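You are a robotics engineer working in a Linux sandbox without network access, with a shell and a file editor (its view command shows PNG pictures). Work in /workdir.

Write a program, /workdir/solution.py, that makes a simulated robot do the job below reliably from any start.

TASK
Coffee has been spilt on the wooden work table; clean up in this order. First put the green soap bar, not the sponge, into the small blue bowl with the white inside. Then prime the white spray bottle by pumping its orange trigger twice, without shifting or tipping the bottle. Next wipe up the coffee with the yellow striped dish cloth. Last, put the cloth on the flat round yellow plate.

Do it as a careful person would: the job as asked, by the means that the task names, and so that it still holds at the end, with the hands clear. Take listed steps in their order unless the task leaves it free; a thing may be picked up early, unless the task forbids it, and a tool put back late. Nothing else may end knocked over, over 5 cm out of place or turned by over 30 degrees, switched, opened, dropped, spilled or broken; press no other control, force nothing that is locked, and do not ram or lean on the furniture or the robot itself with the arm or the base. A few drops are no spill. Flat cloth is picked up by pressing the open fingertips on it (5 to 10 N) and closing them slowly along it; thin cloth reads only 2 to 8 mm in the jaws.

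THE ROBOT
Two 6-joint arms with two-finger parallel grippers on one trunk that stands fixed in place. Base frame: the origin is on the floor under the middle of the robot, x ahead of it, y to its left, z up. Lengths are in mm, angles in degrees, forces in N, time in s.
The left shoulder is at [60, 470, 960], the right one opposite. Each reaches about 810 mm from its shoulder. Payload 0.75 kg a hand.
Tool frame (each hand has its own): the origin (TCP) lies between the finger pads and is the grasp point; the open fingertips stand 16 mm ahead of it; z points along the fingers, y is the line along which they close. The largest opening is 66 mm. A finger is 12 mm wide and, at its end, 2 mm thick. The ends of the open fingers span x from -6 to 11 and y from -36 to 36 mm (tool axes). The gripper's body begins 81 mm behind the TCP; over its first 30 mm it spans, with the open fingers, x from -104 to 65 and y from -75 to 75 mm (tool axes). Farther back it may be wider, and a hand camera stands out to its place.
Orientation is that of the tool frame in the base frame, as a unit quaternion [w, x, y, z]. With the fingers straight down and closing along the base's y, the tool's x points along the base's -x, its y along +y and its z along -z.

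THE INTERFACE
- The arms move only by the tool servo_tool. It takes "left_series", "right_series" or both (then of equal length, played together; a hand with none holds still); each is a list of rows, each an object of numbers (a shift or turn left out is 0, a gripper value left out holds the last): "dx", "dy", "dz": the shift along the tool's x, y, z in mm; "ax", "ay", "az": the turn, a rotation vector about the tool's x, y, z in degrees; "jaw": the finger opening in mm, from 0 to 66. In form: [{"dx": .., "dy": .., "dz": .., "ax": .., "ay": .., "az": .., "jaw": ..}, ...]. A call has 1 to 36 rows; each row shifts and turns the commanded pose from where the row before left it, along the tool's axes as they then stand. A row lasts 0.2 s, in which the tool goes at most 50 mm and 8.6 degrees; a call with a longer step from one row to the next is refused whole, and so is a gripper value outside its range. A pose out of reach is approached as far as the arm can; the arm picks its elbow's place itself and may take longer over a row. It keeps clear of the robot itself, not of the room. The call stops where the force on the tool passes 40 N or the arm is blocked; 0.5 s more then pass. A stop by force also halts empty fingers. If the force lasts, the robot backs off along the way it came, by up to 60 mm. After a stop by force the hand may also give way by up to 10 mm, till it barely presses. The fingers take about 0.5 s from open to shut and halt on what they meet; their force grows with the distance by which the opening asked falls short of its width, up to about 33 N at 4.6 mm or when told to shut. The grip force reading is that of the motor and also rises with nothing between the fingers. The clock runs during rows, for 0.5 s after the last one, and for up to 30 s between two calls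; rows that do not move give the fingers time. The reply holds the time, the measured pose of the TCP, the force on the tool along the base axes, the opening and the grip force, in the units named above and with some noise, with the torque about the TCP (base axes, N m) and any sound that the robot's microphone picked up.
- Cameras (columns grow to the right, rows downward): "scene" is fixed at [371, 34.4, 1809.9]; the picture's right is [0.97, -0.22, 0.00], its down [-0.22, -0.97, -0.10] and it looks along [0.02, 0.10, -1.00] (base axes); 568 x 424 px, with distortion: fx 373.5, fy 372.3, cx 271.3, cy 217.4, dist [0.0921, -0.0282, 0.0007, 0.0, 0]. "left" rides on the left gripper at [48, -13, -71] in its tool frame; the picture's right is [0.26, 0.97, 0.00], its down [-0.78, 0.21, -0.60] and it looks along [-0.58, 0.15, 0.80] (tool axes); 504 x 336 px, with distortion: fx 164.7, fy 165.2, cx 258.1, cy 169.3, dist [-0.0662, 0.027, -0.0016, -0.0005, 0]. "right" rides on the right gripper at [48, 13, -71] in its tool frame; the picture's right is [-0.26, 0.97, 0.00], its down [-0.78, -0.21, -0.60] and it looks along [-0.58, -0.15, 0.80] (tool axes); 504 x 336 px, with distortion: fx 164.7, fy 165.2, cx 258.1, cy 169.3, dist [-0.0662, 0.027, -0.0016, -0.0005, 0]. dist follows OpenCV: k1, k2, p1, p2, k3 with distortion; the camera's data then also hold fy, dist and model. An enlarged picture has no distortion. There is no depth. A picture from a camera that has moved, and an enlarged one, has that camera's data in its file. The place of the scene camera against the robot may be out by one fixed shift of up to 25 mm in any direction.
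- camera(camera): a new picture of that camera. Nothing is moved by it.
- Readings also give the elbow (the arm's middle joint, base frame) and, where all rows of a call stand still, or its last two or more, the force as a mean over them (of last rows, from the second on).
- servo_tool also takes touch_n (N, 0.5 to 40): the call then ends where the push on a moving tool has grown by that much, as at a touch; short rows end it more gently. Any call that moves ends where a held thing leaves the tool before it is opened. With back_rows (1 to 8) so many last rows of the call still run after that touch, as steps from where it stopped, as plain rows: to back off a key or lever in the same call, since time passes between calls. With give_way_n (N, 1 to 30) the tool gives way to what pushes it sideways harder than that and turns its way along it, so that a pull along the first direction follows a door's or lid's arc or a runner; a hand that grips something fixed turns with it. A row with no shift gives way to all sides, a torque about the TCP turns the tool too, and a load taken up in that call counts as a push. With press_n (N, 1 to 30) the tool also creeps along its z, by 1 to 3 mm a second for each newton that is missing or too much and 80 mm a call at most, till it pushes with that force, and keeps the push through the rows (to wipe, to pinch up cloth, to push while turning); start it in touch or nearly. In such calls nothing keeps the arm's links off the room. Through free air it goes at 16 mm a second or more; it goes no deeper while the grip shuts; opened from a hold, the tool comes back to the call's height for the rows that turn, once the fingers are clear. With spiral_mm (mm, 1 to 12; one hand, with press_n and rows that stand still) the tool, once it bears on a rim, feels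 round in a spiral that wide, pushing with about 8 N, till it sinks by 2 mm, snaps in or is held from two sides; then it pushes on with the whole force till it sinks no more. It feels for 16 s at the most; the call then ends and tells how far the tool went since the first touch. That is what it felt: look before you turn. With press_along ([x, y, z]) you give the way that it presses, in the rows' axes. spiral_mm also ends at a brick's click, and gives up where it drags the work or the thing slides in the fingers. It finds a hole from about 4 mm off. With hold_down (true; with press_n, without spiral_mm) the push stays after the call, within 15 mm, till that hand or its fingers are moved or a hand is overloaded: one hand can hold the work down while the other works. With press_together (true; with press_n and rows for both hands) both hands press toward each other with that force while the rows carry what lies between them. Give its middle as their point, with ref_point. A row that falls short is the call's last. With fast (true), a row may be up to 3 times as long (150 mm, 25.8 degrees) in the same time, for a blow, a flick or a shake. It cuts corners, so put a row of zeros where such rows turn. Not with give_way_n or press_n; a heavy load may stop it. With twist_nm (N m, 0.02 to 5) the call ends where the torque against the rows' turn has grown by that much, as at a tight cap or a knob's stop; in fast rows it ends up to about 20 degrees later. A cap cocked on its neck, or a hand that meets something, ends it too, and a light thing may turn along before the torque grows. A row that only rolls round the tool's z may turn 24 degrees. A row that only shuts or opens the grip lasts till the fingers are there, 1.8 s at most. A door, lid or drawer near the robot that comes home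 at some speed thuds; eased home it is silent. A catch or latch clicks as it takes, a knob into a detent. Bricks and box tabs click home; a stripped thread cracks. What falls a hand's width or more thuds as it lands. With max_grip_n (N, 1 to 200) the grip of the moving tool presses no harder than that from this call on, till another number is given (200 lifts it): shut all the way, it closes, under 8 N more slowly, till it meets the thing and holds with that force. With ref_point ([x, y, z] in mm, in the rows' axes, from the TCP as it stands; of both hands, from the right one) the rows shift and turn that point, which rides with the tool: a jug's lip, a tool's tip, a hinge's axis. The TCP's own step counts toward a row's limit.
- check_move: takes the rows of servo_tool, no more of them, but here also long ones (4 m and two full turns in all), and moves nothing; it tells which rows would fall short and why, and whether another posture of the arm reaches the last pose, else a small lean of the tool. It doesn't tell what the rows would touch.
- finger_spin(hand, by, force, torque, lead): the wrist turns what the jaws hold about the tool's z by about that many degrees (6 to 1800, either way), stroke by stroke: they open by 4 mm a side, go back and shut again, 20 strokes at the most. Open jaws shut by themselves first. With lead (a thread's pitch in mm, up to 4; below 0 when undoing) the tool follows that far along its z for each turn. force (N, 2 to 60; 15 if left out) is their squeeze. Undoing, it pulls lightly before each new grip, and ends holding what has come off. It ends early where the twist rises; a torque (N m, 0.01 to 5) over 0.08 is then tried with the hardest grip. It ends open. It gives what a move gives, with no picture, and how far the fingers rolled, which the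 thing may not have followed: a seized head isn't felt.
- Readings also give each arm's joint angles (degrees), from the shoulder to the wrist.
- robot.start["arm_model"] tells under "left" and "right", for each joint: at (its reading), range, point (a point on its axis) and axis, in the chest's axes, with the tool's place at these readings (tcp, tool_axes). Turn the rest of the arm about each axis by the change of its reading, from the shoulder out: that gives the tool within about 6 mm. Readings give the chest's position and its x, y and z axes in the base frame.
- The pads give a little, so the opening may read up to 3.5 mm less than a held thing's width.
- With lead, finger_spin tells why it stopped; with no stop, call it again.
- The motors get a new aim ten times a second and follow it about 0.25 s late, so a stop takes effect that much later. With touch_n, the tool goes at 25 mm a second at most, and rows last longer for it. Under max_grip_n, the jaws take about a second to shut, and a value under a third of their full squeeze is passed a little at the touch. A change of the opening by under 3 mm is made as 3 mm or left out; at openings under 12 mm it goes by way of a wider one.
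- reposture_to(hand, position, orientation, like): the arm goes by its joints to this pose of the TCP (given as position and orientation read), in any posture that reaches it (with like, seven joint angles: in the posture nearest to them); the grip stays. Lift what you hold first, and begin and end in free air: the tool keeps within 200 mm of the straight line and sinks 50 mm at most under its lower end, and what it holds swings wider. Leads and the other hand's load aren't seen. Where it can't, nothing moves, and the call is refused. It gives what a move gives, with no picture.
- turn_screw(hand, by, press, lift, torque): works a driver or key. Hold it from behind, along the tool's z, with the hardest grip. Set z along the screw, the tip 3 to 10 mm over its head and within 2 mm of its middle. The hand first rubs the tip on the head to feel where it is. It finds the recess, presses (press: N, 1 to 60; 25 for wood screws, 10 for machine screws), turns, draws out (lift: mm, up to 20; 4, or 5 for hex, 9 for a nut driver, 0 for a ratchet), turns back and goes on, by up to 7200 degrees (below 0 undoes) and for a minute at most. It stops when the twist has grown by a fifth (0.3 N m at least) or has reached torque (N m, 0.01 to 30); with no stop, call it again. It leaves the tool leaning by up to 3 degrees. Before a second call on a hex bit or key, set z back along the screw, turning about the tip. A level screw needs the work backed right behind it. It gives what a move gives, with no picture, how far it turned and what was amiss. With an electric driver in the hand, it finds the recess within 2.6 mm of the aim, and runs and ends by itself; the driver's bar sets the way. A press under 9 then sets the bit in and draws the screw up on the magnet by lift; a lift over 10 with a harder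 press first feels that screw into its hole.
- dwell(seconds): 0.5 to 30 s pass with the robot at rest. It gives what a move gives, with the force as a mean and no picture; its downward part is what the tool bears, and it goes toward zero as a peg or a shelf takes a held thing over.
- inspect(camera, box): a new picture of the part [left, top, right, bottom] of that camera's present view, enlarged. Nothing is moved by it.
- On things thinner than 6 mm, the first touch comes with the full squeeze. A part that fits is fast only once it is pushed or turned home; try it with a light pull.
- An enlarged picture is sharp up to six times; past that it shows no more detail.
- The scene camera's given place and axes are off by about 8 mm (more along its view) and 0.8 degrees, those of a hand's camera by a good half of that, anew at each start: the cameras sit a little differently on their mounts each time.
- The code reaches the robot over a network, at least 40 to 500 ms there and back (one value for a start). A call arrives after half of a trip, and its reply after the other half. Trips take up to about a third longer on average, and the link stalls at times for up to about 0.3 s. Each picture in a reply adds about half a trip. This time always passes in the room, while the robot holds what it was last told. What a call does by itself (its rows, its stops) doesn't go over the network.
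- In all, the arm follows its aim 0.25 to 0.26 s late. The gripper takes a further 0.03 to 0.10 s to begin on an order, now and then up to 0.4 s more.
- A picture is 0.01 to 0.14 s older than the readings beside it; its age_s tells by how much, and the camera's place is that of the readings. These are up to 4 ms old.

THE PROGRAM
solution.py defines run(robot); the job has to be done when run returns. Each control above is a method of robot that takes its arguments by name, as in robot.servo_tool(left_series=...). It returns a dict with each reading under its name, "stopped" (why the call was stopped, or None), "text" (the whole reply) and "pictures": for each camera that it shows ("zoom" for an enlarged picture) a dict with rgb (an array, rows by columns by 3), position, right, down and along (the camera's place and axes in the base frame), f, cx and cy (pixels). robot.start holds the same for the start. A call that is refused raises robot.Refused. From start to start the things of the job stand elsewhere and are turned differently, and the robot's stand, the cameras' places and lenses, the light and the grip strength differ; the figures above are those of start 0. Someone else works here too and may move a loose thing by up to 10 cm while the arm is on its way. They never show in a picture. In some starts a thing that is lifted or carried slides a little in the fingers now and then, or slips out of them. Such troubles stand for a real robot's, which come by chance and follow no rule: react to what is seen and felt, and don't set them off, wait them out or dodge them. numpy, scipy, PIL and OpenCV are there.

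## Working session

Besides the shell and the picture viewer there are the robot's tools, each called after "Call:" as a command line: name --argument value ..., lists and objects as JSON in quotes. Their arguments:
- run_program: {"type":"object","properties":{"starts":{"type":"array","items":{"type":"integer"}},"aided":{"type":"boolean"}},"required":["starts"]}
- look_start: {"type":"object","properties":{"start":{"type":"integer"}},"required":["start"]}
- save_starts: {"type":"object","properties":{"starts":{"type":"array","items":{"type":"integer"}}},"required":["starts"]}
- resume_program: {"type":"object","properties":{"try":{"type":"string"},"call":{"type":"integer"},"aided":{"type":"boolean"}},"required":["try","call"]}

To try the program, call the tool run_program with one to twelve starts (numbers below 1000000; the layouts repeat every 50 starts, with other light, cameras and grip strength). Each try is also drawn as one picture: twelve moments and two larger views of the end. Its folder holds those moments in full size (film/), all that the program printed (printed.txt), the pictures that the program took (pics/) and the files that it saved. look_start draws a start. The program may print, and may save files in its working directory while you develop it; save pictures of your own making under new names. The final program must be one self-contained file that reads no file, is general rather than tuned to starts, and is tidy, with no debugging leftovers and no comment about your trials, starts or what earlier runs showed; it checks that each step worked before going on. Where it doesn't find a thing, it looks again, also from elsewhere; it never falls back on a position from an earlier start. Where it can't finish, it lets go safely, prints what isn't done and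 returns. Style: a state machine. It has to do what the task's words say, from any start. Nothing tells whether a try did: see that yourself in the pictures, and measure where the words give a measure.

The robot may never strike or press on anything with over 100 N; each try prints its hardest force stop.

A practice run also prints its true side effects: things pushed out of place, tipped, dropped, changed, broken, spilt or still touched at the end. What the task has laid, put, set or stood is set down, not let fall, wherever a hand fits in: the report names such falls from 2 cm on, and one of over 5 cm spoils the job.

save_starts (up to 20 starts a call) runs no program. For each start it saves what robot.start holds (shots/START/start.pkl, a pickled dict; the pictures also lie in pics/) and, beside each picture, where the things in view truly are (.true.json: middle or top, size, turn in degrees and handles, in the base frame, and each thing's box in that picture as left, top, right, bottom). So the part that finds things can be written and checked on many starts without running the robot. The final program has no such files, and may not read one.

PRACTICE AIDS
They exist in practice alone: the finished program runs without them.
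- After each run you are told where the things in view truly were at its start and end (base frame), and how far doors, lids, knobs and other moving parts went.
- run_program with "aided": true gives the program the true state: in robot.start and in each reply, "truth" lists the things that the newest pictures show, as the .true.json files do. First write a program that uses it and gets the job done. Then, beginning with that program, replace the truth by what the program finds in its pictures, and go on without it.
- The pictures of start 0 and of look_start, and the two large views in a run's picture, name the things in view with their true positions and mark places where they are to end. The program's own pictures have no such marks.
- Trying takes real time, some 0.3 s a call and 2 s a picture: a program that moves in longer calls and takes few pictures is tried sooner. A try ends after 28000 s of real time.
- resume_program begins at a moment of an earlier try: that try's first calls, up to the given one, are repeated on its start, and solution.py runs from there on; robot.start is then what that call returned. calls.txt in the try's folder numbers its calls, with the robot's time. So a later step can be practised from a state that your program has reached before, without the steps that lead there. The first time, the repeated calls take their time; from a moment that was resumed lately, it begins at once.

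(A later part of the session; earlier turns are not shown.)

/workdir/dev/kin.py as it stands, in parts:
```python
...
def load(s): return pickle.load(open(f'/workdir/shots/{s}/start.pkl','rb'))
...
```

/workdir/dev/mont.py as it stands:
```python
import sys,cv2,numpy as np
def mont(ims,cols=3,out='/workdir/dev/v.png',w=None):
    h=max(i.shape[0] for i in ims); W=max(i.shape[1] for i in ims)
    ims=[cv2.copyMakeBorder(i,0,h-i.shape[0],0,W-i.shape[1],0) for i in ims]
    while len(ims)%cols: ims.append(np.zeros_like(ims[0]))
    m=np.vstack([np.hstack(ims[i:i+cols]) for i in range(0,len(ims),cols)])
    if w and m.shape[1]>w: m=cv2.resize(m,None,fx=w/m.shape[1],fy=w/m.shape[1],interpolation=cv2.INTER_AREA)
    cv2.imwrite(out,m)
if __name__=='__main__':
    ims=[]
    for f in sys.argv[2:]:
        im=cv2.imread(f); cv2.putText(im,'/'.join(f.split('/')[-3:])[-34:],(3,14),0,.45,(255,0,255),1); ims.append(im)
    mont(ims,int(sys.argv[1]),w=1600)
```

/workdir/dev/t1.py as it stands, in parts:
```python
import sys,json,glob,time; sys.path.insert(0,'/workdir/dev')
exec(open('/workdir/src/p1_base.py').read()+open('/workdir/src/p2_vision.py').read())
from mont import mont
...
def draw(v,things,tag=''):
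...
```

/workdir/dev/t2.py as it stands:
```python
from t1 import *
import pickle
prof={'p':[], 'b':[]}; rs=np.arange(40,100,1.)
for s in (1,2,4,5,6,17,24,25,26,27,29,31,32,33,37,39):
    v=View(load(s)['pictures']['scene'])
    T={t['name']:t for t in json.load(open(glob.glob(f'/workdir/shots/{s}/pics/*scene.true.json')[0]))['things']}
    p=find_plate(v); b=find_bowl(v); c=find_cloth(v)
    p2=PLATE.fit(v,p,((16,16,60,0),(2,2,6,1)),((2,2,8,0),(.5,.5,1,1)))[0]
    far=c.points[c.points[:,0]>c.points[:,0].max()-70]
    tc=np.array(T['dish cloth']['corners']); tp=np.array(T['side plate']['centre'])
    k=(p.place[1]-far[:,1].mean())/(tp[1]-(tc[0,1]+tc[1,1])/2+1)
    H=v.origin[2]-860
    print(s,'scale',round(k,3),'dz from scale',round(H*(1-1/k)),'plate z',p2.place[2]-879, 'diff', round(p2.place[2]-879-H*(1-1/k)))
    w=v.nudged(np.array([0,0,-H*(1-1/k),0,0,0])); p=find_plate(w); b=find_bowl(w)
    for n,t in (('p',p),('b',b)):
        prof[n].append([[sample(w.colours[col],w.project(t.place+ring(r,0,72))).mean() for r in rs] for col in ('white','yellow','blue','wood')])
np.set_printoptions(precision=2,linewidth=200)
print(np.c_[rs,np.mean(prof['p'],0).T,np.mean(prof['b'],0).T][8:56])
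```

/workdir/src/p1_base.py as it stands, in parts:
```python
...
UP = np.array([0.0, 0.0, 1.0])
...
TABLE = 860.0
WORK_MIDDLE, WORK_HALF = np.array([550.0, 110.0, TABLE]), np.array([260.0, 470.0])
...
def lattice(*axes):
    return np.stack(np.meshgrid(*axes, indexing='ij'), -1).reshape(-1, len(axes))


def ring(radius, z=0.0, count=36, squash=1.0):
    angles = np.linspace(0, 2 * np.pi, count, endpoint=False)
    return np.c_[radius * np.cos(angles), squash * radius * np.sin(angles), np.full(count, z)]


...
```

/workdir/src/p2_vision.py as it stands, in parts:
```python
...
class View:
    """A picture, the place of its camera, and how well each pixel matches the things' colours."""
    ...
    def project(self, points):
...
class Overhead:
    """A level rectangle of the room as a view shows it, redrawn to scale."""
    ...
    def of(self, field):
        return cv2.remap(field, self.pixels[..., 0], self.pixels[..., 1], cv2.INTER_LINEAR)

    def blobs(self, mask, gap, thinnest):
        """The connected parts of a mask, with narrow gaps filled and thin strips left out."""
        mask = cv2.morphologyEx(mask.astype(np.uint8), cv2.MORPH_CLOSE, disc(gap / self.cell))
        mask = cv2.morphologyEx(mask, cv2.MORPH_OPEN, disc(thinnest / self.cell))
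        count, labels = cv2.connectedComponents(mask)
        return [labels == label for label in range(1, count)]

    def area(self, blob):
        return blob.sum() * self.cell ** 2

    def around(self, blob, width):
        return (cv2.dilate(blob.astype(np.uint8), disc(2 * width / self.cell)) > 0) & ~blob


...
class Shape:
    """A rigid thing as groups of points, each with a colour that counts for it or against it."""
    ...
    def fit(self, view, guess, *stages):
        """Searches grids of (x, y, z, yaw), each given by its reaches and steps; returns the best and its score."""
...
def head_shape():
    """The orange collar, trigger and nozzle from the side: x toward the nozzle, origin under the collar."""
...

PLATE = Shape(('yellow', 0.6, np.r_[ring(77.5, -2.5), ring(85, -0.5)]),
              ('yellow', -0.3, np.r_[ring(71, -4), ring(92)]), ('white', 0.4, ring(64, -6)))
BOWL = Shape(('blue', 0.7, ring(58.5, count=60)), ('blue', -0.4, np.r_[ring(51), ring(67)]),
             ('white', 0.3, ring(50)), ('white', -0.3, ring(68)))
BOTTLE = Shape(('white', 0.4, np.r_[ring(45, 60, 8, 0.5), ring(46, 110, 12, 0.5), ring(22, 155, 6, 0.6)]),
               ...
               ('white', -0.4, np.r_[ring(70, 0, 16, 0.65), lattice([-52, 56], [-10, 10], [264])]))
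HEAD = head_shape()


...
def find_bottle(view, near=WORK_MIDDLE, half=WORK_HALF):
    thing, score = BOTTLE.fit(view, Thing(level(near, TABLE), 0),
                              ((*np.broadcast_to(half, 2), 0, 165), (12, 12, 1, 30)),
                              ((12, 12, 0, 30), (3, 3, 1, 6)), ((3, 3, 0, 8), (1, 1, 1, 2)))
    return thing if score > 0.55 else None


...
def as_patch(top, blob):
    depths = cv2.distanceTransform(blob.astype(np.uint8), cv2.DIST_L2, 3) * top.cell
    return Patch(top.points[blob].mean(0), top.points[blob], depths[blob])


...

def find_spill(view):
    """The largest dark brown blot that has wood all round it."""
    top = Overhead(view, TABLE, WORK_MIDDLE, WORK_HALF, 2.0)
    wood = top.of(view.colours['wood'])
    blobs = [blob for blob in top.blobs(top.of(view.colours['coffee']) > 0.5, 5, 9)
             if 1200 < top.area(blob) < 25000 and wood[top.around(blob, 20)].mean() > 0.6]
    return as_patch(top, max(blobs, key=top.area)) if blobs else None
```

View /workdir/start0/pics/000_scene.png

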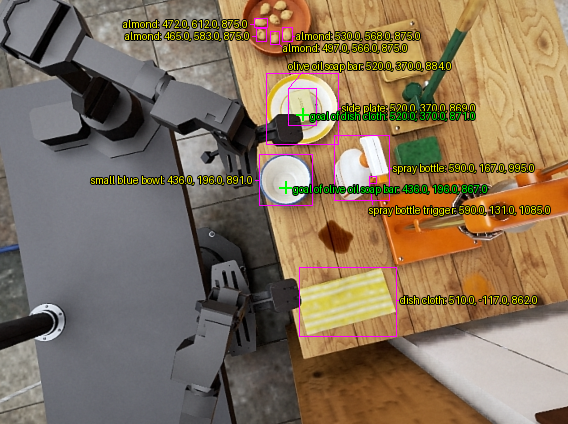

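```bash
cd /workdir; cat dev/e6.py; echo; cat runs/012_start33/printed.txt | head -60; python3 - <<'E'
import sys; sys.path.insert(0,'dev')
from kin import *
d=load(0); print(d['arm_model']['left']['range']); print(d.keys())
E
cat shots/0/pics/*scene.true.json | head -c 3500
```

```text
def state(robot, tag):
    r = robot.camera(camera='left'); keep(r, 'left', tag)
    b, t = truth(r, 'spray bottle'), truth(r, 'spray bottle trigger')
    print('      ', tag, b and (b['centre'], b['yaw'], b['tilt']), t and (t['now'], t['handles']))
def run(robot):
    L, A, M = park(robot)
    L.calibrate()
    f = np.array([0, -1., 0]); ax = np.array([1., 0, 0])
    c = np.array(truth(LOG[0], 'spray bottle')['centre']) + [0, 3, 72]
    H = frame(ax, f)
    L.go(c - 170 * ax + [0, 0, 30], frame(ax, UP)); L.go(c - 150 * ax + 15 * f, H, still=1)
    v = L.fix(M); c, q = fit_head(v, c + L.dp, f); print('head', c, q)
    goal = lambda back: c + 15 * f - 8 * UP - back * ax
    L.go(goal(90), H, still=1)
    L.trim(goal(65), H); L.trim(goal(50), H); v = L.fix(M); c, q = fit_head(v, c, f, ((4, 1), (1.5, .25))); print('head', c, q)
    for b in (42, 35, 29, 23, 16, 10, 5):
        L.trim(goal(b), H)
    print('   err', L.P - goal(b), rotvec(L.T @ H.T))
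    state(robot, 'in')
    def swing(mm, jaw, **kw):
        wrist = L.cp - 199.7 * L.cR[:, 2]; R = turn(UP, np.degrees(mm / 199.7)) @ L.cR
        rows = L.rows(wrist + 199.7 * R[:, 2], R, n=1); rows[0]['jaw'] = jaw
        r = L.send(rows + [{'dx': 0.}] * 3, f'jaw {jaw}', **kw); print('   err', L.P - goal(5)); state(robot, jaw); state(robot, jaw)
        print([l for l in r['text'].split('\n') if not l.startswith(('left', 'right', 'chest'))])
    for i in range(2):
        swing(10, 0, max_grip_n=30); swing(-10, 66)
    v = L.look(); print('head', c, fit_head(v, c, f, ((4, 1), (1.5, .25))))
    for i in range(4):
        L.by(-8 * ax); print('   err', L.P - goal(5)); state(robot, 'out')

   2.8 l  P=[ 257.3  420.4 1098.2] e=[-2.7  0.4 -1.8] rot=[0.6 0.5 0. ] F=[-8.   3.4 -7.1] q=[ 14. -29. 110.  -0.  99.  14.] jaw=65.9 g=0.0 
   5.6 r  P=[ 172.2 -232.6 1019.6] e=[ 2.2  1.4 -0.4] rot=[-0.1 -0.1 -0.6] F=[ 6.4 11.7  6.4] q=[ 65. -18. 116.  -0.  82.   0.] jaw=65.9 g=0.0 
mount left [-4.3  0.3  9.9 -0.2 -0.1 -0.7] 0.9705882352941176
Traceback (most recent call last):
  File "solution.py", line 264, in run
    c = np.array(truth(LOG[0], 'spray bottle')['centre']) + [0, 3, 72]
                 ~~~~~~~~~~~~~~~~~~~~~~~~~~~~~^^^^^^^^^^
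TypeError: 'NoneType' object is not subscriptable
[[-175.0, 175.0], [-104.0, 70.0], [0.0, 0.0], [2.0, 178.0], [-175.0, 175.0], [-105.0, 126.0], [-175.0, 175.0]]
dict_keys(['stopped', 'text', 't', 'left_position', 'left_orientation', 'left_wrist_force', 'left_torque', 'left_opening', 'left_finger_force', 'left_joint angles', 'left_elbow', 'right_position', 'right_orientation', 'right_wrist_force', 'right_torque', 'right_opening', 'right_finger_force', 'right_joint angles', 'right_elbow', 'chest position', 'chest axes', 'pictures', 'arm_model'])
{"time_s": 0.0, "things": [{"name": "olive oil soap bar", "centre": [520.0, 370.0, 884.0], "size": [80.0, 55.0, 32.0], "yaw": -90.0, "tilt": 0, "foot_top_z": [868.0, 900.0], "box": [288, 88, 316, 125]}, {"name": "grater bowl", "top": [436.0, 196.0, 867.0], "size": [50.0, 50.0], "yaw": 9.0}, {"name": "spray bottle trigger", "centre": [590.0, 131.0, 1085.0], "handles": [[590.0, 124.0, 1080.0]], "moves": "turns", "axis": [1.0, 0.0, 0.0], "pivot": [590.0, 135.0, 1108.0], "now": -0.0, "shut_open": [0.0, 20.0], "box": [369, 176, 376, 183]}, {"name": "dish cloth", "centre": [510.0, -117.0, 862.0], "corners": [[622.0, -171.0, 861.0], [616.0, -61.0, 861.0], [398.0, -67.0, 861.0], [402.0, -177.0, 861.0]], "top_z": 872.0, "own_corners": [[398.0, -67.0, 861.0], [399.0, -68.0, 863.0], [614.0, -63.0, 863.0], [616.0, -61.0, 861.0]], "lies_open": 0.54, "box": [299, 267, 396, 336]}, {"name": "side plate", "centre": [520.0, 370.0, 869.0], "size": [180.0, 180.0, 19.0], "yaw": -90.0, "tilt": 0, "foot_top_z": [860.0, 879.0], "box": [266, 73, 338, 144]}, {"name": "small blue bowl", "centre": [436.0, 196.0, 891.0], "size": [124.0, 118.0, 61.0], "yaw": 9.0, "tilt": 0, "foot_top_z": [860.0, 921.0], "box": [259, 154, 312, 205]}, {"name": "spray bottle", "centre":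 [590.0, 167.0, 995.0], "size": [111.0, 58.0, 270.0], "yaw": 90.0, "tilt": 0, "foot_top_z": [860.0, 1130.0], "box": [334, 135, 389, 200]}, {"name": "almond", "centre": [497.0, 566.0, 875.0], "size": [35.0, 23.0, 16.0], "yaw": 64.0, "tilt": 6, "foot_top_z": [866.0, 884.0], "box": [270, 31, 279, 44]}, {"name": "almond", "centre": [465.0, 583.0, 875.0], "size": [34.0, 22.0, 16.0], "yaw": 95.0, "tilt": 6, "foot_top_z": [866.0, 884.0], "box": [256, 28, 266, 41]}, {"name": "work table right drawer", "centre": [590.0, 145.0, 731.0], "handles": [[396.0, 145.0, 746.0]], "moves": "slides", "axis": [-1.0, 0.0, 0.0], "now": 0.0, "shut_open": [0.0, 340.0]}, {"name": "almond", "centre": [530.0, 568.0, 875.0], "size": [36.0, 23.0, 16.0], "yaw": 74.0, "tilt": 6, "foot_top_z": [866.0, 884.0], "box": [282, 27, 292, 41]}, {"name": "almond", "centre": [472.0, 612.0, 875.0], "size": [34.0, 22.0, 16.0], "yaw": -21.0, "tilt": 6, "foot_top_z": [866.0, 884.0], "box": [254, 18, 267, 27]}]}
```

```bash
cd /workdir; python3 - <<'E'
import re
s=open('src/p2_vision.py').read()
s=s.replace("""PLATE = Shape(('yellow', 0.6, np.r_[ring(77.5, -2.5), ring(85, -0.5)]),
              ('yellow', -0.3, np.r_[ring(71, -4), ring(92)]), ('white', 0.4, ring(64, -6)))
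BOWL = Shape(('blue', 0.7, ring(58.5, count=60)), ('blue', -0.4, np.r_[ring(51), ring(67)]),
             ('white', 0.3, ring(50)), ('white', -0.3, ring(68)))""",
"""PLATE = Shape(('yellow', 0.6, np.r_[ring(79.5, -2), ring(85.5, -0.5)]),
              ('yellow', -0.3, np.r_[ring(73, -4), ring(92)]), ('white', 0.4, ring(66, -6)))
BOWL = Shape(('blue', 0.7, ring(59.4, count=60)), ('blue', -0.4, np.r_[ring(52), ring(67)]),
             ('white', 0.3, ring(51)), ('white', -0.3, ring(68)))""")
s=s[:s.index('def find_spill')]+'''def find_spill(view):
    """The thickest dark brown blot that has wood all round it."""
    top = Overhead(view, TABLE, WORK_MIDDLE, WORK_HALF, 2.0)
    wood = top.of(view.colours['wood'])
    blots = [(as_patch(top, blob), wood[top.around(blob, 20)].mean())
             for blob in top.blobs(top.of(view.colours['coffee']) > 0.5, 5, 9)
             if 1200 < top.area(blob) < 25000 and blob[1:-1, 1:-1].sum() == blob.sum()]
    blots = [(patch.depths.max() * share, patch) for patch, share in blots if share > 0.6]
    return max(blots, key=lambda blot: blot[0])[1] if blots else None
'''
open('src/p2_vision.py','w').write(s)
E
cd dev; python3 t1.py; python3 t2.py | head -17
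```

```text
0 [0.55, 0.61, 0.84, 0.58] z 26.0 plate=[ 7. 13.] bowl=[8. 7.] bottle=[7. 9.]-82 soap=[ 8. 12.]90 cloth=[11.  0.] spill=[8. 0.] 1.1s
1 [0.9, 0.64, 0.83, 0.95] z 16.0 plate=[  6. -11.] bowl=[  6. -13.] bottle=[-2. -3.]-106 soap=[  1. -10.]90 cloth=[  5. -14.] spill=[  7. -23.] 0.9s
2 [0.83, 0.79, 0.87, 0.89] z 21.0 plate=[11. 14.] bowl=[10. 12.] bottle=[10. 11.]-82 soap=[10. 15.]91 cloth=[51.  5.] spill=[11. -0.] 0.9s
3 [0.68, 0.68, 0.9, 0.69] z 14.0 plate=[-13.  16.] bowl=[-11.  13.] bottle=[-12.  17.]-84 soap=[-11.  15.]90 cloth=[-13.   7.] spill=[-13.   6.] 0.9s
4 [0.78, 0.84, 0.85, 0.8] z 15.0 plate=[21. 14.] bowl=[22. 11.] bottle=[21. 10.]-88 soap=[21. 14.]90 cloth=[24.  8.] spill=[22.  5.] 0.9s
5 [0.76, 0.76, 0.84, 0.81] z 20.0 plate=[-2. 26.] bowl=[-2. 23.] bottle=[-1. 21.]-88 soap=[-2. 27.]90 cloth=[-1. 16.] spill=[-6. 17.] 0.9s
6 [0.79, 0.64, 0.87, 0.92] z 31.0 plate=[36.  4.] bowl=[33.  0.] bottle=[35. -3.]-88 soap=[34.  4.]90 cloth=[34. -8.] spill=[ 34. -10.] 1.0s
7 [0.66, 0.58, 0.81, 0.66] z 0.0 plate=[ -5. -16.] bowl=[ -5. -15.] bottle=[ -6. -11.]-86 soap=[ -3. -17.]90 cloth=[ -4. -19.] spill=[ -6. -20.] 0.9s
8 [0.57, 0.9, 0.86, 0.57] z 9.0 plate=[10. -8.] bowl=[ 9. -9.] bottle=[ 7. -5.]-82 soap=[8. 6.]180 cloth=[ 21. -24.] spill=[  6. -16.] 0.8s
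9 [0.81, 0.48, 0.84, 0.84] z 14.0 plate=[ 0. -7.] bowl=[ 0. -8.] bottle=[-2. -9.]-106 soap=[-4. -9.]91 cloth=[ -5. -10.] spill=[ -4. -14.] 0.9s
10 [0.65, 0.86, 0.81, 0.68] z 16.0 plate=[-16.   9.] bowl=[-18.   6.] bottle=[-16.   6.]-74 soap=[-17.   8.]90 cloth=[-21.   2.] spill=[-22.  -1.] 0.9s
11 [0.67, 0.94, 0.85, 0.67] z 5.0 plate=[0. 9.] bowl=[4. 8.] bottle=[-1. 13.]-82 soap=[-2.  7.]91 cloth=[35. -1.] spill=[4. 4.] 0.9s
12 [0.48, 0.45, 0.84, 0.49] z -37.0 plate=[-27. -16.] bowl=[-27. -15.] bottle=[-27. -11.]-84 soap=[-32. -16.]87 cloth=[ -8. -23.] spill=[-31. -15.] 0.9s
13 [0.47, 0.72, 0.85, 0.48] z -17.0 plate=[5. 4.] bowl=[5. 4.] bottle=[4. 5.]-86 soap=[ 4. 13.]90 cloth=[24. 13.] spill=[1. 0.] 1.0s
14 [0.61, 0.66, 0.84, 0.64] z 14.0 plate=[ 6. 10.] bowl=[8. 7.] bottle=[ 5. 11.]-82 soap=[ 6. 26.]180 cloth=[11.  3.] spill=[10. -1.] 1.0s
15 [0.73, 0.74, 0.86, 0.75] z 13.0 plate=[-12.  12.] bowl=[-12.   9.] bottle=[-13.  10.]-86 soap=[-12.  12.]90 cloth=[ 0. -1.] spill=[-15.   4.] 1.0s
16 [0.34, 0.63, 0.87, 0.37] z 21.0 plate=[15. -6.] bowl=[  8. -11.] bottle=[ 13. -12.]-90 soap=[14. 13.]0 cloth=[ 10. -16.] spill=[  6. -20.] 1.0s
17 [0.95, 0.8, 0.86, 0.96] z 7.0 plate=[15. 15.] bowl=[14. 16.] bottle=[10. 14.]-88 soap=[10. 15.]89 cloth=[14. 19.] spill=[12. 12.] 0.9s
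18 [0.6, 0.64, 0.78, 0.68] z 24.0 plate=[-5.  1.] bowl=[-3. -2.] bottle=[-2.  1.]-98 soap=[-8.  2.]90 cloth=[ 40. -20.] spill=[-2. -9.] 0.9s
19 [0.77, 0.36, 0.84, 0.84] z 25.0 plate=[22. 18.] bowl=[22. 16.] bottle=[21. 16.]-110 soap=[18. 17.]91 cloth=[21. 12.] spill=[24. -0.] 0.9s
20 [0.62, 0.79, 0.86, 0.64] z 14.0 plate=[ 6. 18.] bowl=[ 5. 15.] bottle=[ 6. 13.]-88 soap=[ 5. 18.]90 cloth=[ 1. 14.] spill=[5. 6.] 1.0s
21 [0.74, 0.72, 0.85, 0.79] z 23.0 plate=[15.  7.] bowl=[15.  2.] bottle=[20.  3.]-90 soap=[15.  6.]90 cloth=[62. -3.] spill=[14. -6.] 0.9s
22 [0.78, 0.67, 0.85, 0.84] z 20.0 plate=[-26.   4.] bowl=[-24.   1.] bottle=[-19.   5.]-86 soap=[-27.   3.]91 cloth=[-11.  -1.] spill=[-21.  -8.] 0.9s
23 [0.5, 0.48, 0.81, 0.51] z 1.0 plate=[16. 14.] bowl=[16. 13.] bottle=[10. 17.]-82 soap=[13. 21.]176 cloth=[15. 12.] spill=[16. 13.] 0.9s
24 [0.78, 0.73, 0.86, 0.79] z 4.0 plate=[-19.   0.] bowl=[-17.  -1.] bottle=[-17.   3.]-86 soap=[-19.   1.]92 cloth=[-17.  -2.] spill=[-19.  -5.] 0.9s
25 [0.72, 0.63, 0.87, 0.8] z 33.0 plate=[18. 13.] bowl=[21.  6.] bottle=[27. 10.]-88 soap=[20. 14.]92 cloth=[35. -0.] spill=[24. -0.] 0.9s
26 [0.86, 0.64, 0.82, 0.96] z 22.0 plate=[ 3. -4.] bowl=[ -51. -178.] bottle=[  3. -10.]-98 soap=[-1. -4.]90 cloth=[13. -6.] spill=[  3. -18.] 0.9s
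27 [0.8, 0.8, 0.85, 0.88] z 25.0 plate=[23.  9.] bowl=[ -32. -178.] bottle=[24.  4.]-88 soap=[20.  8.]90 cloth=[25.  9.] spill=[18. -0.] 1.0s
28 [0.47, 0.35, 0.84, 0.49] z -29.0 plate=[-1. 14.] bowl=[-6.  7.] bottle=[-5.  6.]-82 soap=[-7. 10.]90 cloth=[ 37. -11.] spill=[-8.  1.] 0.9s
29 [0.88, 0.8, 0.86, 0.88] z -5.0 plate=[3. 7.] bowl=[5. 8.] bottle=[ 1. 13.]-82 soap=[-0.  7.]90 cloth=[32. -1.] spill=[5. 1.] 1.0s
30 [0.75, 0.82, 0.88, 0.78] z 13.0 plate=[-12.   5.] bowl=[-12.   3.] bottle=[-13.   5.]-82 soap=[-16.   5.]90 cloth=[13. -6.] spill=[-14.  -4.] 0.9s
31 [0.89, 0.76, 0.84, 0.9] z 0.0 plate=[-8. 24.] bowl=[-10.  25.] bottle=[-13.  23.]-84 soap=[-12.  23.]90 cloth=[ 8. 22.] spill=[-16.  22.] 1.0s
32 [0.79, 0.71, 0.82, 0.79] z 1.0 plate=[  0. -12.] bowl=[  0. -11.] bottle=[  0. -12.]-90 soap=[ -1. -11.]90 cloth=[ -3. -11.] spill=[ -3. -16.] 0.9s
33 [0.79, 0.79, 0.83, 0.83] z 20.0 plate=[4. 3.] bowl=[3. 1.] bottle=[1. 1.]-80 soap=[3. 4.]90 cloth=[ 0. -6.] spill=[ 1. -8.] 0.9s
34 [0.7, 0.46, 0.8, 0.79] z 33.0 plate=[-5. 22.] bowl=[-3. 14.] bottle=[ 4. 18.]-82 soap=[-2. 20.]90 cloth=[ 5. -0.] spill=[-2.  5.] 0.9s
35 [0.61, 0.86, 0.85, 0.64] z 16.0 plate=[-4.  8.] bowl=[-8.  7.] bottle=[-9.  7.]-82 soap=[-4.  8.]90 cloth=[-2.  5.] spill=[-12.  -1.] 0.9s
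36 [0.74, 0.76, 0.92, 0.78] z 23.0 plate=[ 3. -5.] bowl=[ 3. -9.] bottle=[ 3. -8.]-86 soap=[ 5. -5.]90 cloth=[  2. -16.] spill=[  2. -16.] 0.9s
37 [0.76, 0.61, 0.85, 0.87] z 30.0 plate=[-21.   6.] bowl=[-23.   2.] bottle=[-21.  -2.]-102 soap=[-22.   6.]89 cloth=[-27.  -4.] spill=[-26.  -6.] 0.9s
38 [0.65, 0.48, 0.84, 0.66] z 10.0 plate=[-2. 16.] bowl=[-3. 13.] bottle=[-2. 14.]-86 soap=[-3. 14.]90 cloth=[-7. 10.] spill=[-7.  9.] 1.1s
39 [0.71, 0.65, 0.84, 0.8] z 38.0 plate=[ 5. 18.] bowl=[ -27. -159.] bottle=[14. 11.]-86 soap=[ 6. 17.]90 cloth=[14. -0.] spill=[10. -1.] 1.0s
1 scale 1.002 dz from scale 2 plate z 16.0 diff 14
2 scale 1.017 dz from scale 18 plate z 21.0 diff 3
4 scale 1.011 dz from scale 12 plate z 15.0 diff 3
5 scale 1.01 dz from scale 11 plate z 20.0 diff 9
6 scale 1.026 dz from scale 27 plate z 31.0 diff 4
17 scale 0.992 dz from scale -8 plate z 7.0 diff 15
24 scale 1.001 dz from scale 1 plate z 4.0 diff 3
25 scale 1.025 dz from scale 26 plate z 33.0 diff 7
26 scale 1.013 dz from scale 14 plate z 22.0 diff 8
27 scale 1.014 dz from scale 15 plate z 25.0 diff 10
29 scale 0.997 dz from scale -3 plate z -5.0 diff -2
31 scale 0.988 dz from scale -13 plate z 0.0 diff 13
32 scale 0.994 dz from scale -7 plate z 1.0 diff 8
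33 scale 1.017 dz from scale 18 plate z 20.0 diff 2
37 scale 1.019 dz from scale 20 plate z 30.0 diff 10
39 scale 1.031 dz from scale 33 plate z 38.0 diff 5
[[48.    0.4   0.01  0.    0.16  0.97  0.    0.    0.  ]
```

```bash
cd /workdir; cat > dev/t3.py <<'E'
from t1 import *
ims=[]
for s in (0,1,9,10,12,18,19,26,28,33,37,39):
    v=View(load(s)['pictures']['scene']); b=find_bottle(v)
    u=v.project(b.place+150*UP).astype(int)
    im=draw(v,dict(bottle=b))
    c=cv2.resize(v.rgb[u[1]-50:u[1]+50,u[0]-50:u[0]+50,::-1],None,fx=3.6,fy=3.6,interpolation=cv2.INTER_CUBIC)
    cv2.putText(c,f'{s} {b.yaw}',(3,14),0,.5,(255,0,255),2); ims.append(c)
mont(ims,4)
E
cd dev; python3 t3.py
```

```text
(no output)
```

View /workdir/dev/v.png

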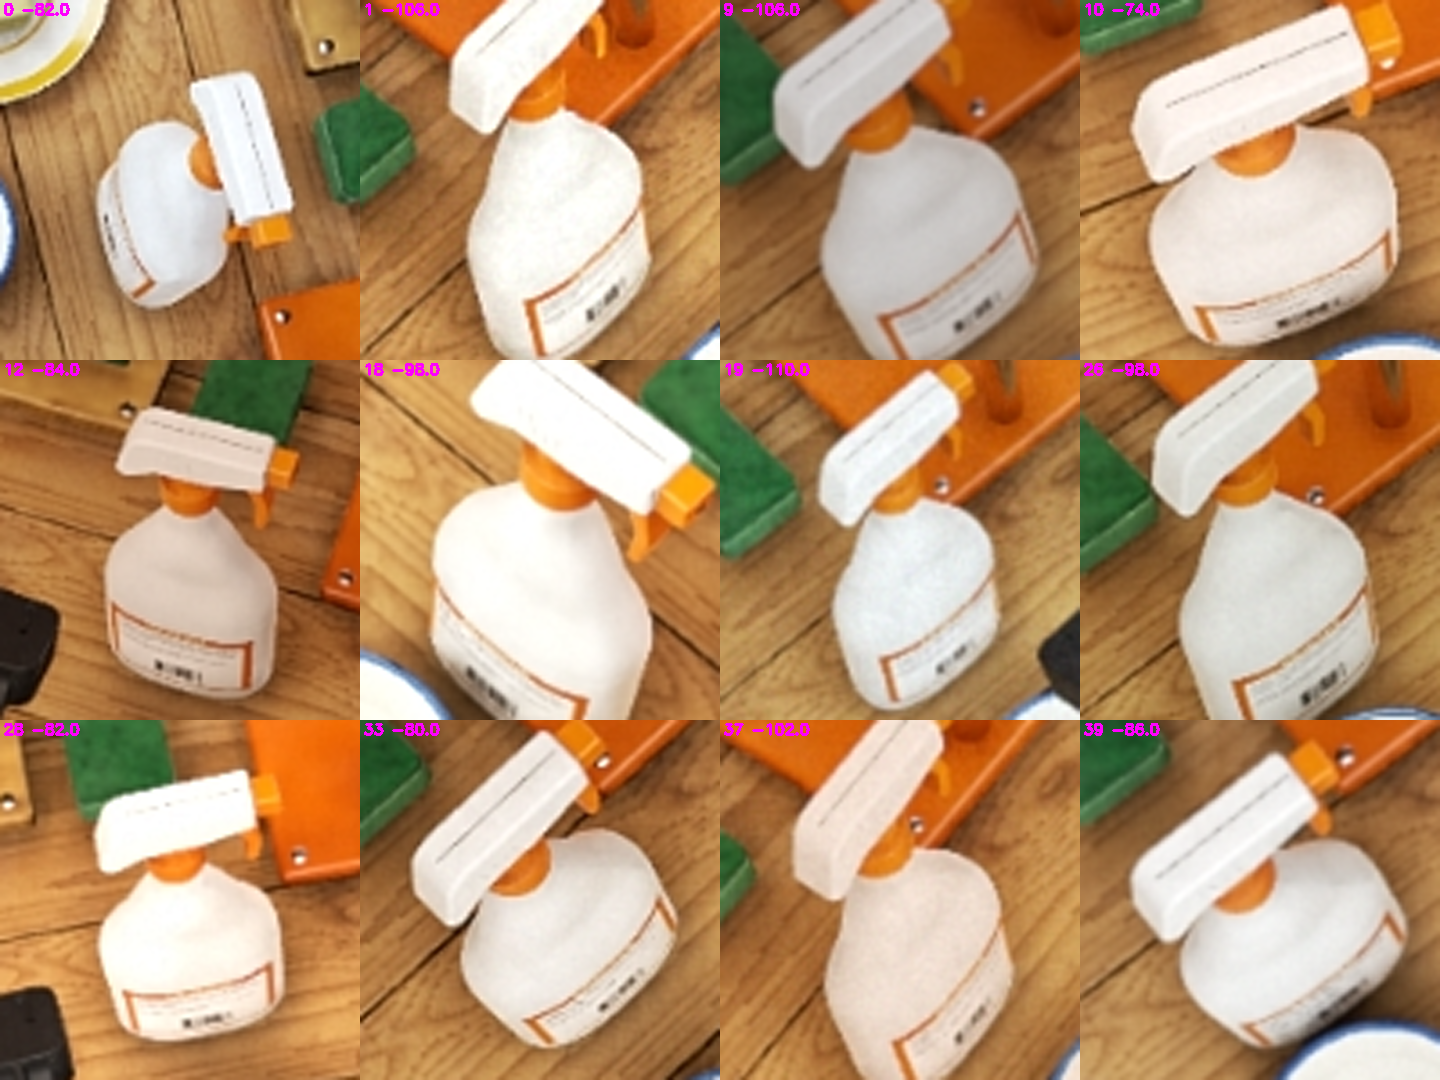

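```bash
cd /workdir; python3 - <<'E'
s=open('src/p2_vision.py').read()
s=s.replace("""HEAD = head_shape()
""","""CROWN = Shape(('white', 1, np.r_[lattice(range(-18, 43, 4), [-10, 10], [269]), lattice([41], [-8, 0, 8], [269])]),
              ('white', -1, np.r_[lattice(range(-18, 43, 4), [-15, 15], [269]), lattice([47], [-8, 0, 8], [269])]))
HEAD = head_shape()
""")
s=s.replace("""                              ((12, 12, 0, 30), (3, 3, 1, 6)), ((3, 3, 0, 8), (1, 1, 1, 2)))
    return thing if score > 0.55 else None
""","""                              ((12, 12, 0, 30), (3, 3, 1, 6)))
    if score < 0.55:
        return None
    return CROWN.fit(view, thing, ((10, 10, 0, 28), (2, 2, 1, 4)), ((2, 2, 0, 4), (0.5, 0.5, 1, 1)))[0]
""")
open('src/p2_vision.py','w').write(s)
E
cd dev; python3 t1.py | sed -e 's/plate=/p/; s/soap.*//' 
```

```text
0 [0.55, 0.61, 0.82, 0.52, 0.58] z 26.0 p[ 7. 13.] bowl=[8. 7.] bottle=[10.  8.]-88 
1 [0.9, 0.64, 0.82, 0.55, 0.95] z 16.0 p[  6. -11.] bowl=[  6. -13.] bottle=[  5. -12.]-88 
2 [0.83, 0.79, 0.86, 0.54, 0.89] z 21.0 p[11. 14.] bowl=[10. 12.] bottle=[11. 10.]-89 
3 [0.68, 0.68, 0.88, 0.68, 0.69] z 14.0 p[-13.  16.] bowl=[-11.  13.] bottle=[-12.  14.]-88 
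4 [0.78, 0.84, 0.81, 0.69, 0.8] z 15.0 p[21. 14.] bowl=[22. 11.] bottle=[16. 11.]-86 
5 [0.76, 0.76, 0.82, 0.55, 0.81] z 20.0 p[-2. 26.] bowl=[-2. 23.] bottle=[-2. 20.]-91 
6 [0.79, 0.64, 0.85, 0.55, 0.92] z 31.0 p[36.  4.] bowl=[33.  0.] bottle=[35. -3.]-89 
7 [0.66, 0.58, 0.8, 0.53, 0.66] z 0.0 p[ -5. -16.] bowl=[ -5. -15.] bottle=[ -6. -11.]-89 
8 [0.57, 0.9, 0.83, 0.56, 0.57] z 9.0 p[10. -8.] bowl=[ 9. -9.] bottle=[10. -6.]-89 
9 [0.81, 0.48, 0.83, 0.54, 0.84] z 14.0 p[ 0. -7.] bowl=[ 0. -8.] bottle=[ -1. -10.]-91 
10 [0.65, 0.86, 0.79, 0.56, 0.68] z 16.0 p[-16.   9.] bowl=[-18.   6.] bottle=[-14.   6.]-93 
11 [0.67, 0.94, 0.84, 0.54, 0.67] z 5.0 p[0. 9.] bowl=[4. 8.] bottle=[ 0. 10.]-89 
12 [0.48, 0.45, 0.82, 0.5, 0.49] z -37.0 p[-27. -16.] bowl=[-27. -15.] bottle=[-26. -12.]-88 
13 [0.47, 0.72, 0.83, 0.61, 0.48] z -17.0 p[5. 4.] bowl=[5. 4.] bottle=[3. 5.]-92 
14 [0.61, 0.66, 0.82, 0.54, 0.64] z 14.0 p[ 6. 10.] bowl=[8. 7.] bottle=[8. 8.]-89 
15 [0.73, 0.74, 0.84, 0.54, 0.75] z 13.0 p[-12.  12.] bowl=[-12.   9.] bottle=[-12.   8.]-90 
16 [0.34, 0.63, 0.86, 0.6, 0.37] z 21.0 p[15. -6.] bowl=[  8. -11.] bottle=[ 10. -11.]-93 
17 [0.95, 0.8, 0.84, 0.54, 0.96] z 7.0 p[15. 15.] bowl=[14. 16.] bottle=[ 9. 16.]-89 
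18 [0.6, 0.64, 0.76, 0.54, 0.68] z 24.0 p[-5.  1.] bowl=[-3. -2.] bottle=[2. 0.]-87 
19 [0.77, 0.36, 0.82, 0.52, 0.84] z 25.0 p[22. 18.] bowl=[22. 16.] bottle=[20. 14.]-90 
20 [0.62, 0.79, 0.82, 0.56, 0.64] z 14.0 p[ 6. 18.] bowl=[ 5. 15.] bottle=[ 4. 12.]-92 
21 [0.74, 0.72, 0.84, 0.56, 0.79] z 23.0 p[15.  7.] bowl=[15.  2.] bottle=[16.  2.]-90 
22 [0.78, 0.67, 0.83, 0.53, 0.84] z 20.0 p[-26.   4.] bowl=[-24.   1.] bottle=[-20.   2.]-89 
23 [0.5, 0.48, 0.8, 0.51, 0.51] z 1.0 p[16. 14.] bowl=[16. 13.] bottle=[13. 15.]-89 
24 [0.78, 0.73, 0.84, 0.55, 0.79] z 4.0 p[-19.   0.] bowl=[-17.  -1.] bottle=[-18.   0.]-90 
25 [0.72, 0.63, 0.84, 0.54, 0.8] z 33.0 p[18. 13.] bowl=[21.  6.] bottle=[25.  8.]-89 
26 [0.86, 0.64, 0.8, 0.54, 0.96] z 22.0 p[ 3. -4.] bowl=[ -51. -178.] bottle=[ 4. -9.]-89 
27 [0.8, 0.8, 0.82, 0.53, 0.88] z 25.0 p[23.  9.] bowl=[ -32. -178.] bottle=[22.  3.]-90 
28 [0.47, 0.35, 0.81, 0.51, 0.49] z -29.0 p[-1. 14.] bowl=[-6.  7.] bottle=[-3.  5.]-89 
29 [0.88, 0.8, 0.84, 0.53, 0.88] z -5.0 p[3. 7.] bowl=[5. 8.] bottle=[ 2. 12.]-88 
30 [0.75, 0.82, 0.85, 0.55, 0.78] z 13.0 p[-12.   5.] bowl=[-12.   3.] bottle=[-10.   2.]-89 
31 [0.89, 0.76, 0.83, 0.54, 0.9] z 0.0 p[-8. 24.] bowl=[-10.  25.] bottle=[-13.  21.]-90 
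32 [0.79, 0.71, 0.8, 0.76, 0.79] z 1.0 p[  0. -12.] bowl=[  0. -11.] bottle=[ -5. -10.]-88 
33 [0.79, 0.79, 0.81, 0.55, 0.83] z 20.0 p[4. 3.] bowl=[3. 1.] bottle=[6. 0.]-90 
34 [0.7, 0.46, 0.79, 0.51, 0.79] z 33.0 p[-5. 22.] bowl=[-3. 14.] bottle=[ 7. 16.]-89 
35 [0.61, 0.86, 0.83, 0.54, 0.64] z 16.0 p[-4.  8.] bowl=[-8.  7.] bottle=[-6.  3.]-90 
36 [0.74, 0.76, 0.89, 0.63, 0.78] z 23.0 p[ 3. -5.] bowl=[ 3. -9.] bottle=[  4. -10.]-89 
37 [0.76, 0.61, 0.84, 0.56, 0.87] z 30.0 p[-21.   6.] bowl=[-23.   2.] bottle=[-18.  -2.]-90 
38 [0.65, 0.48, 0.82, 0.52, 0.66] z 10.0 p[-2. 16.] bowl=[-3. 13.] bottle=[-2. 13.]-88 
39 [0.71, 0.65, 0.83, 0.55, 0.8] z 38.0 p[ 5. 18.] bowl=[ -27. -159.] bottle=[14. 10.]-89 
```

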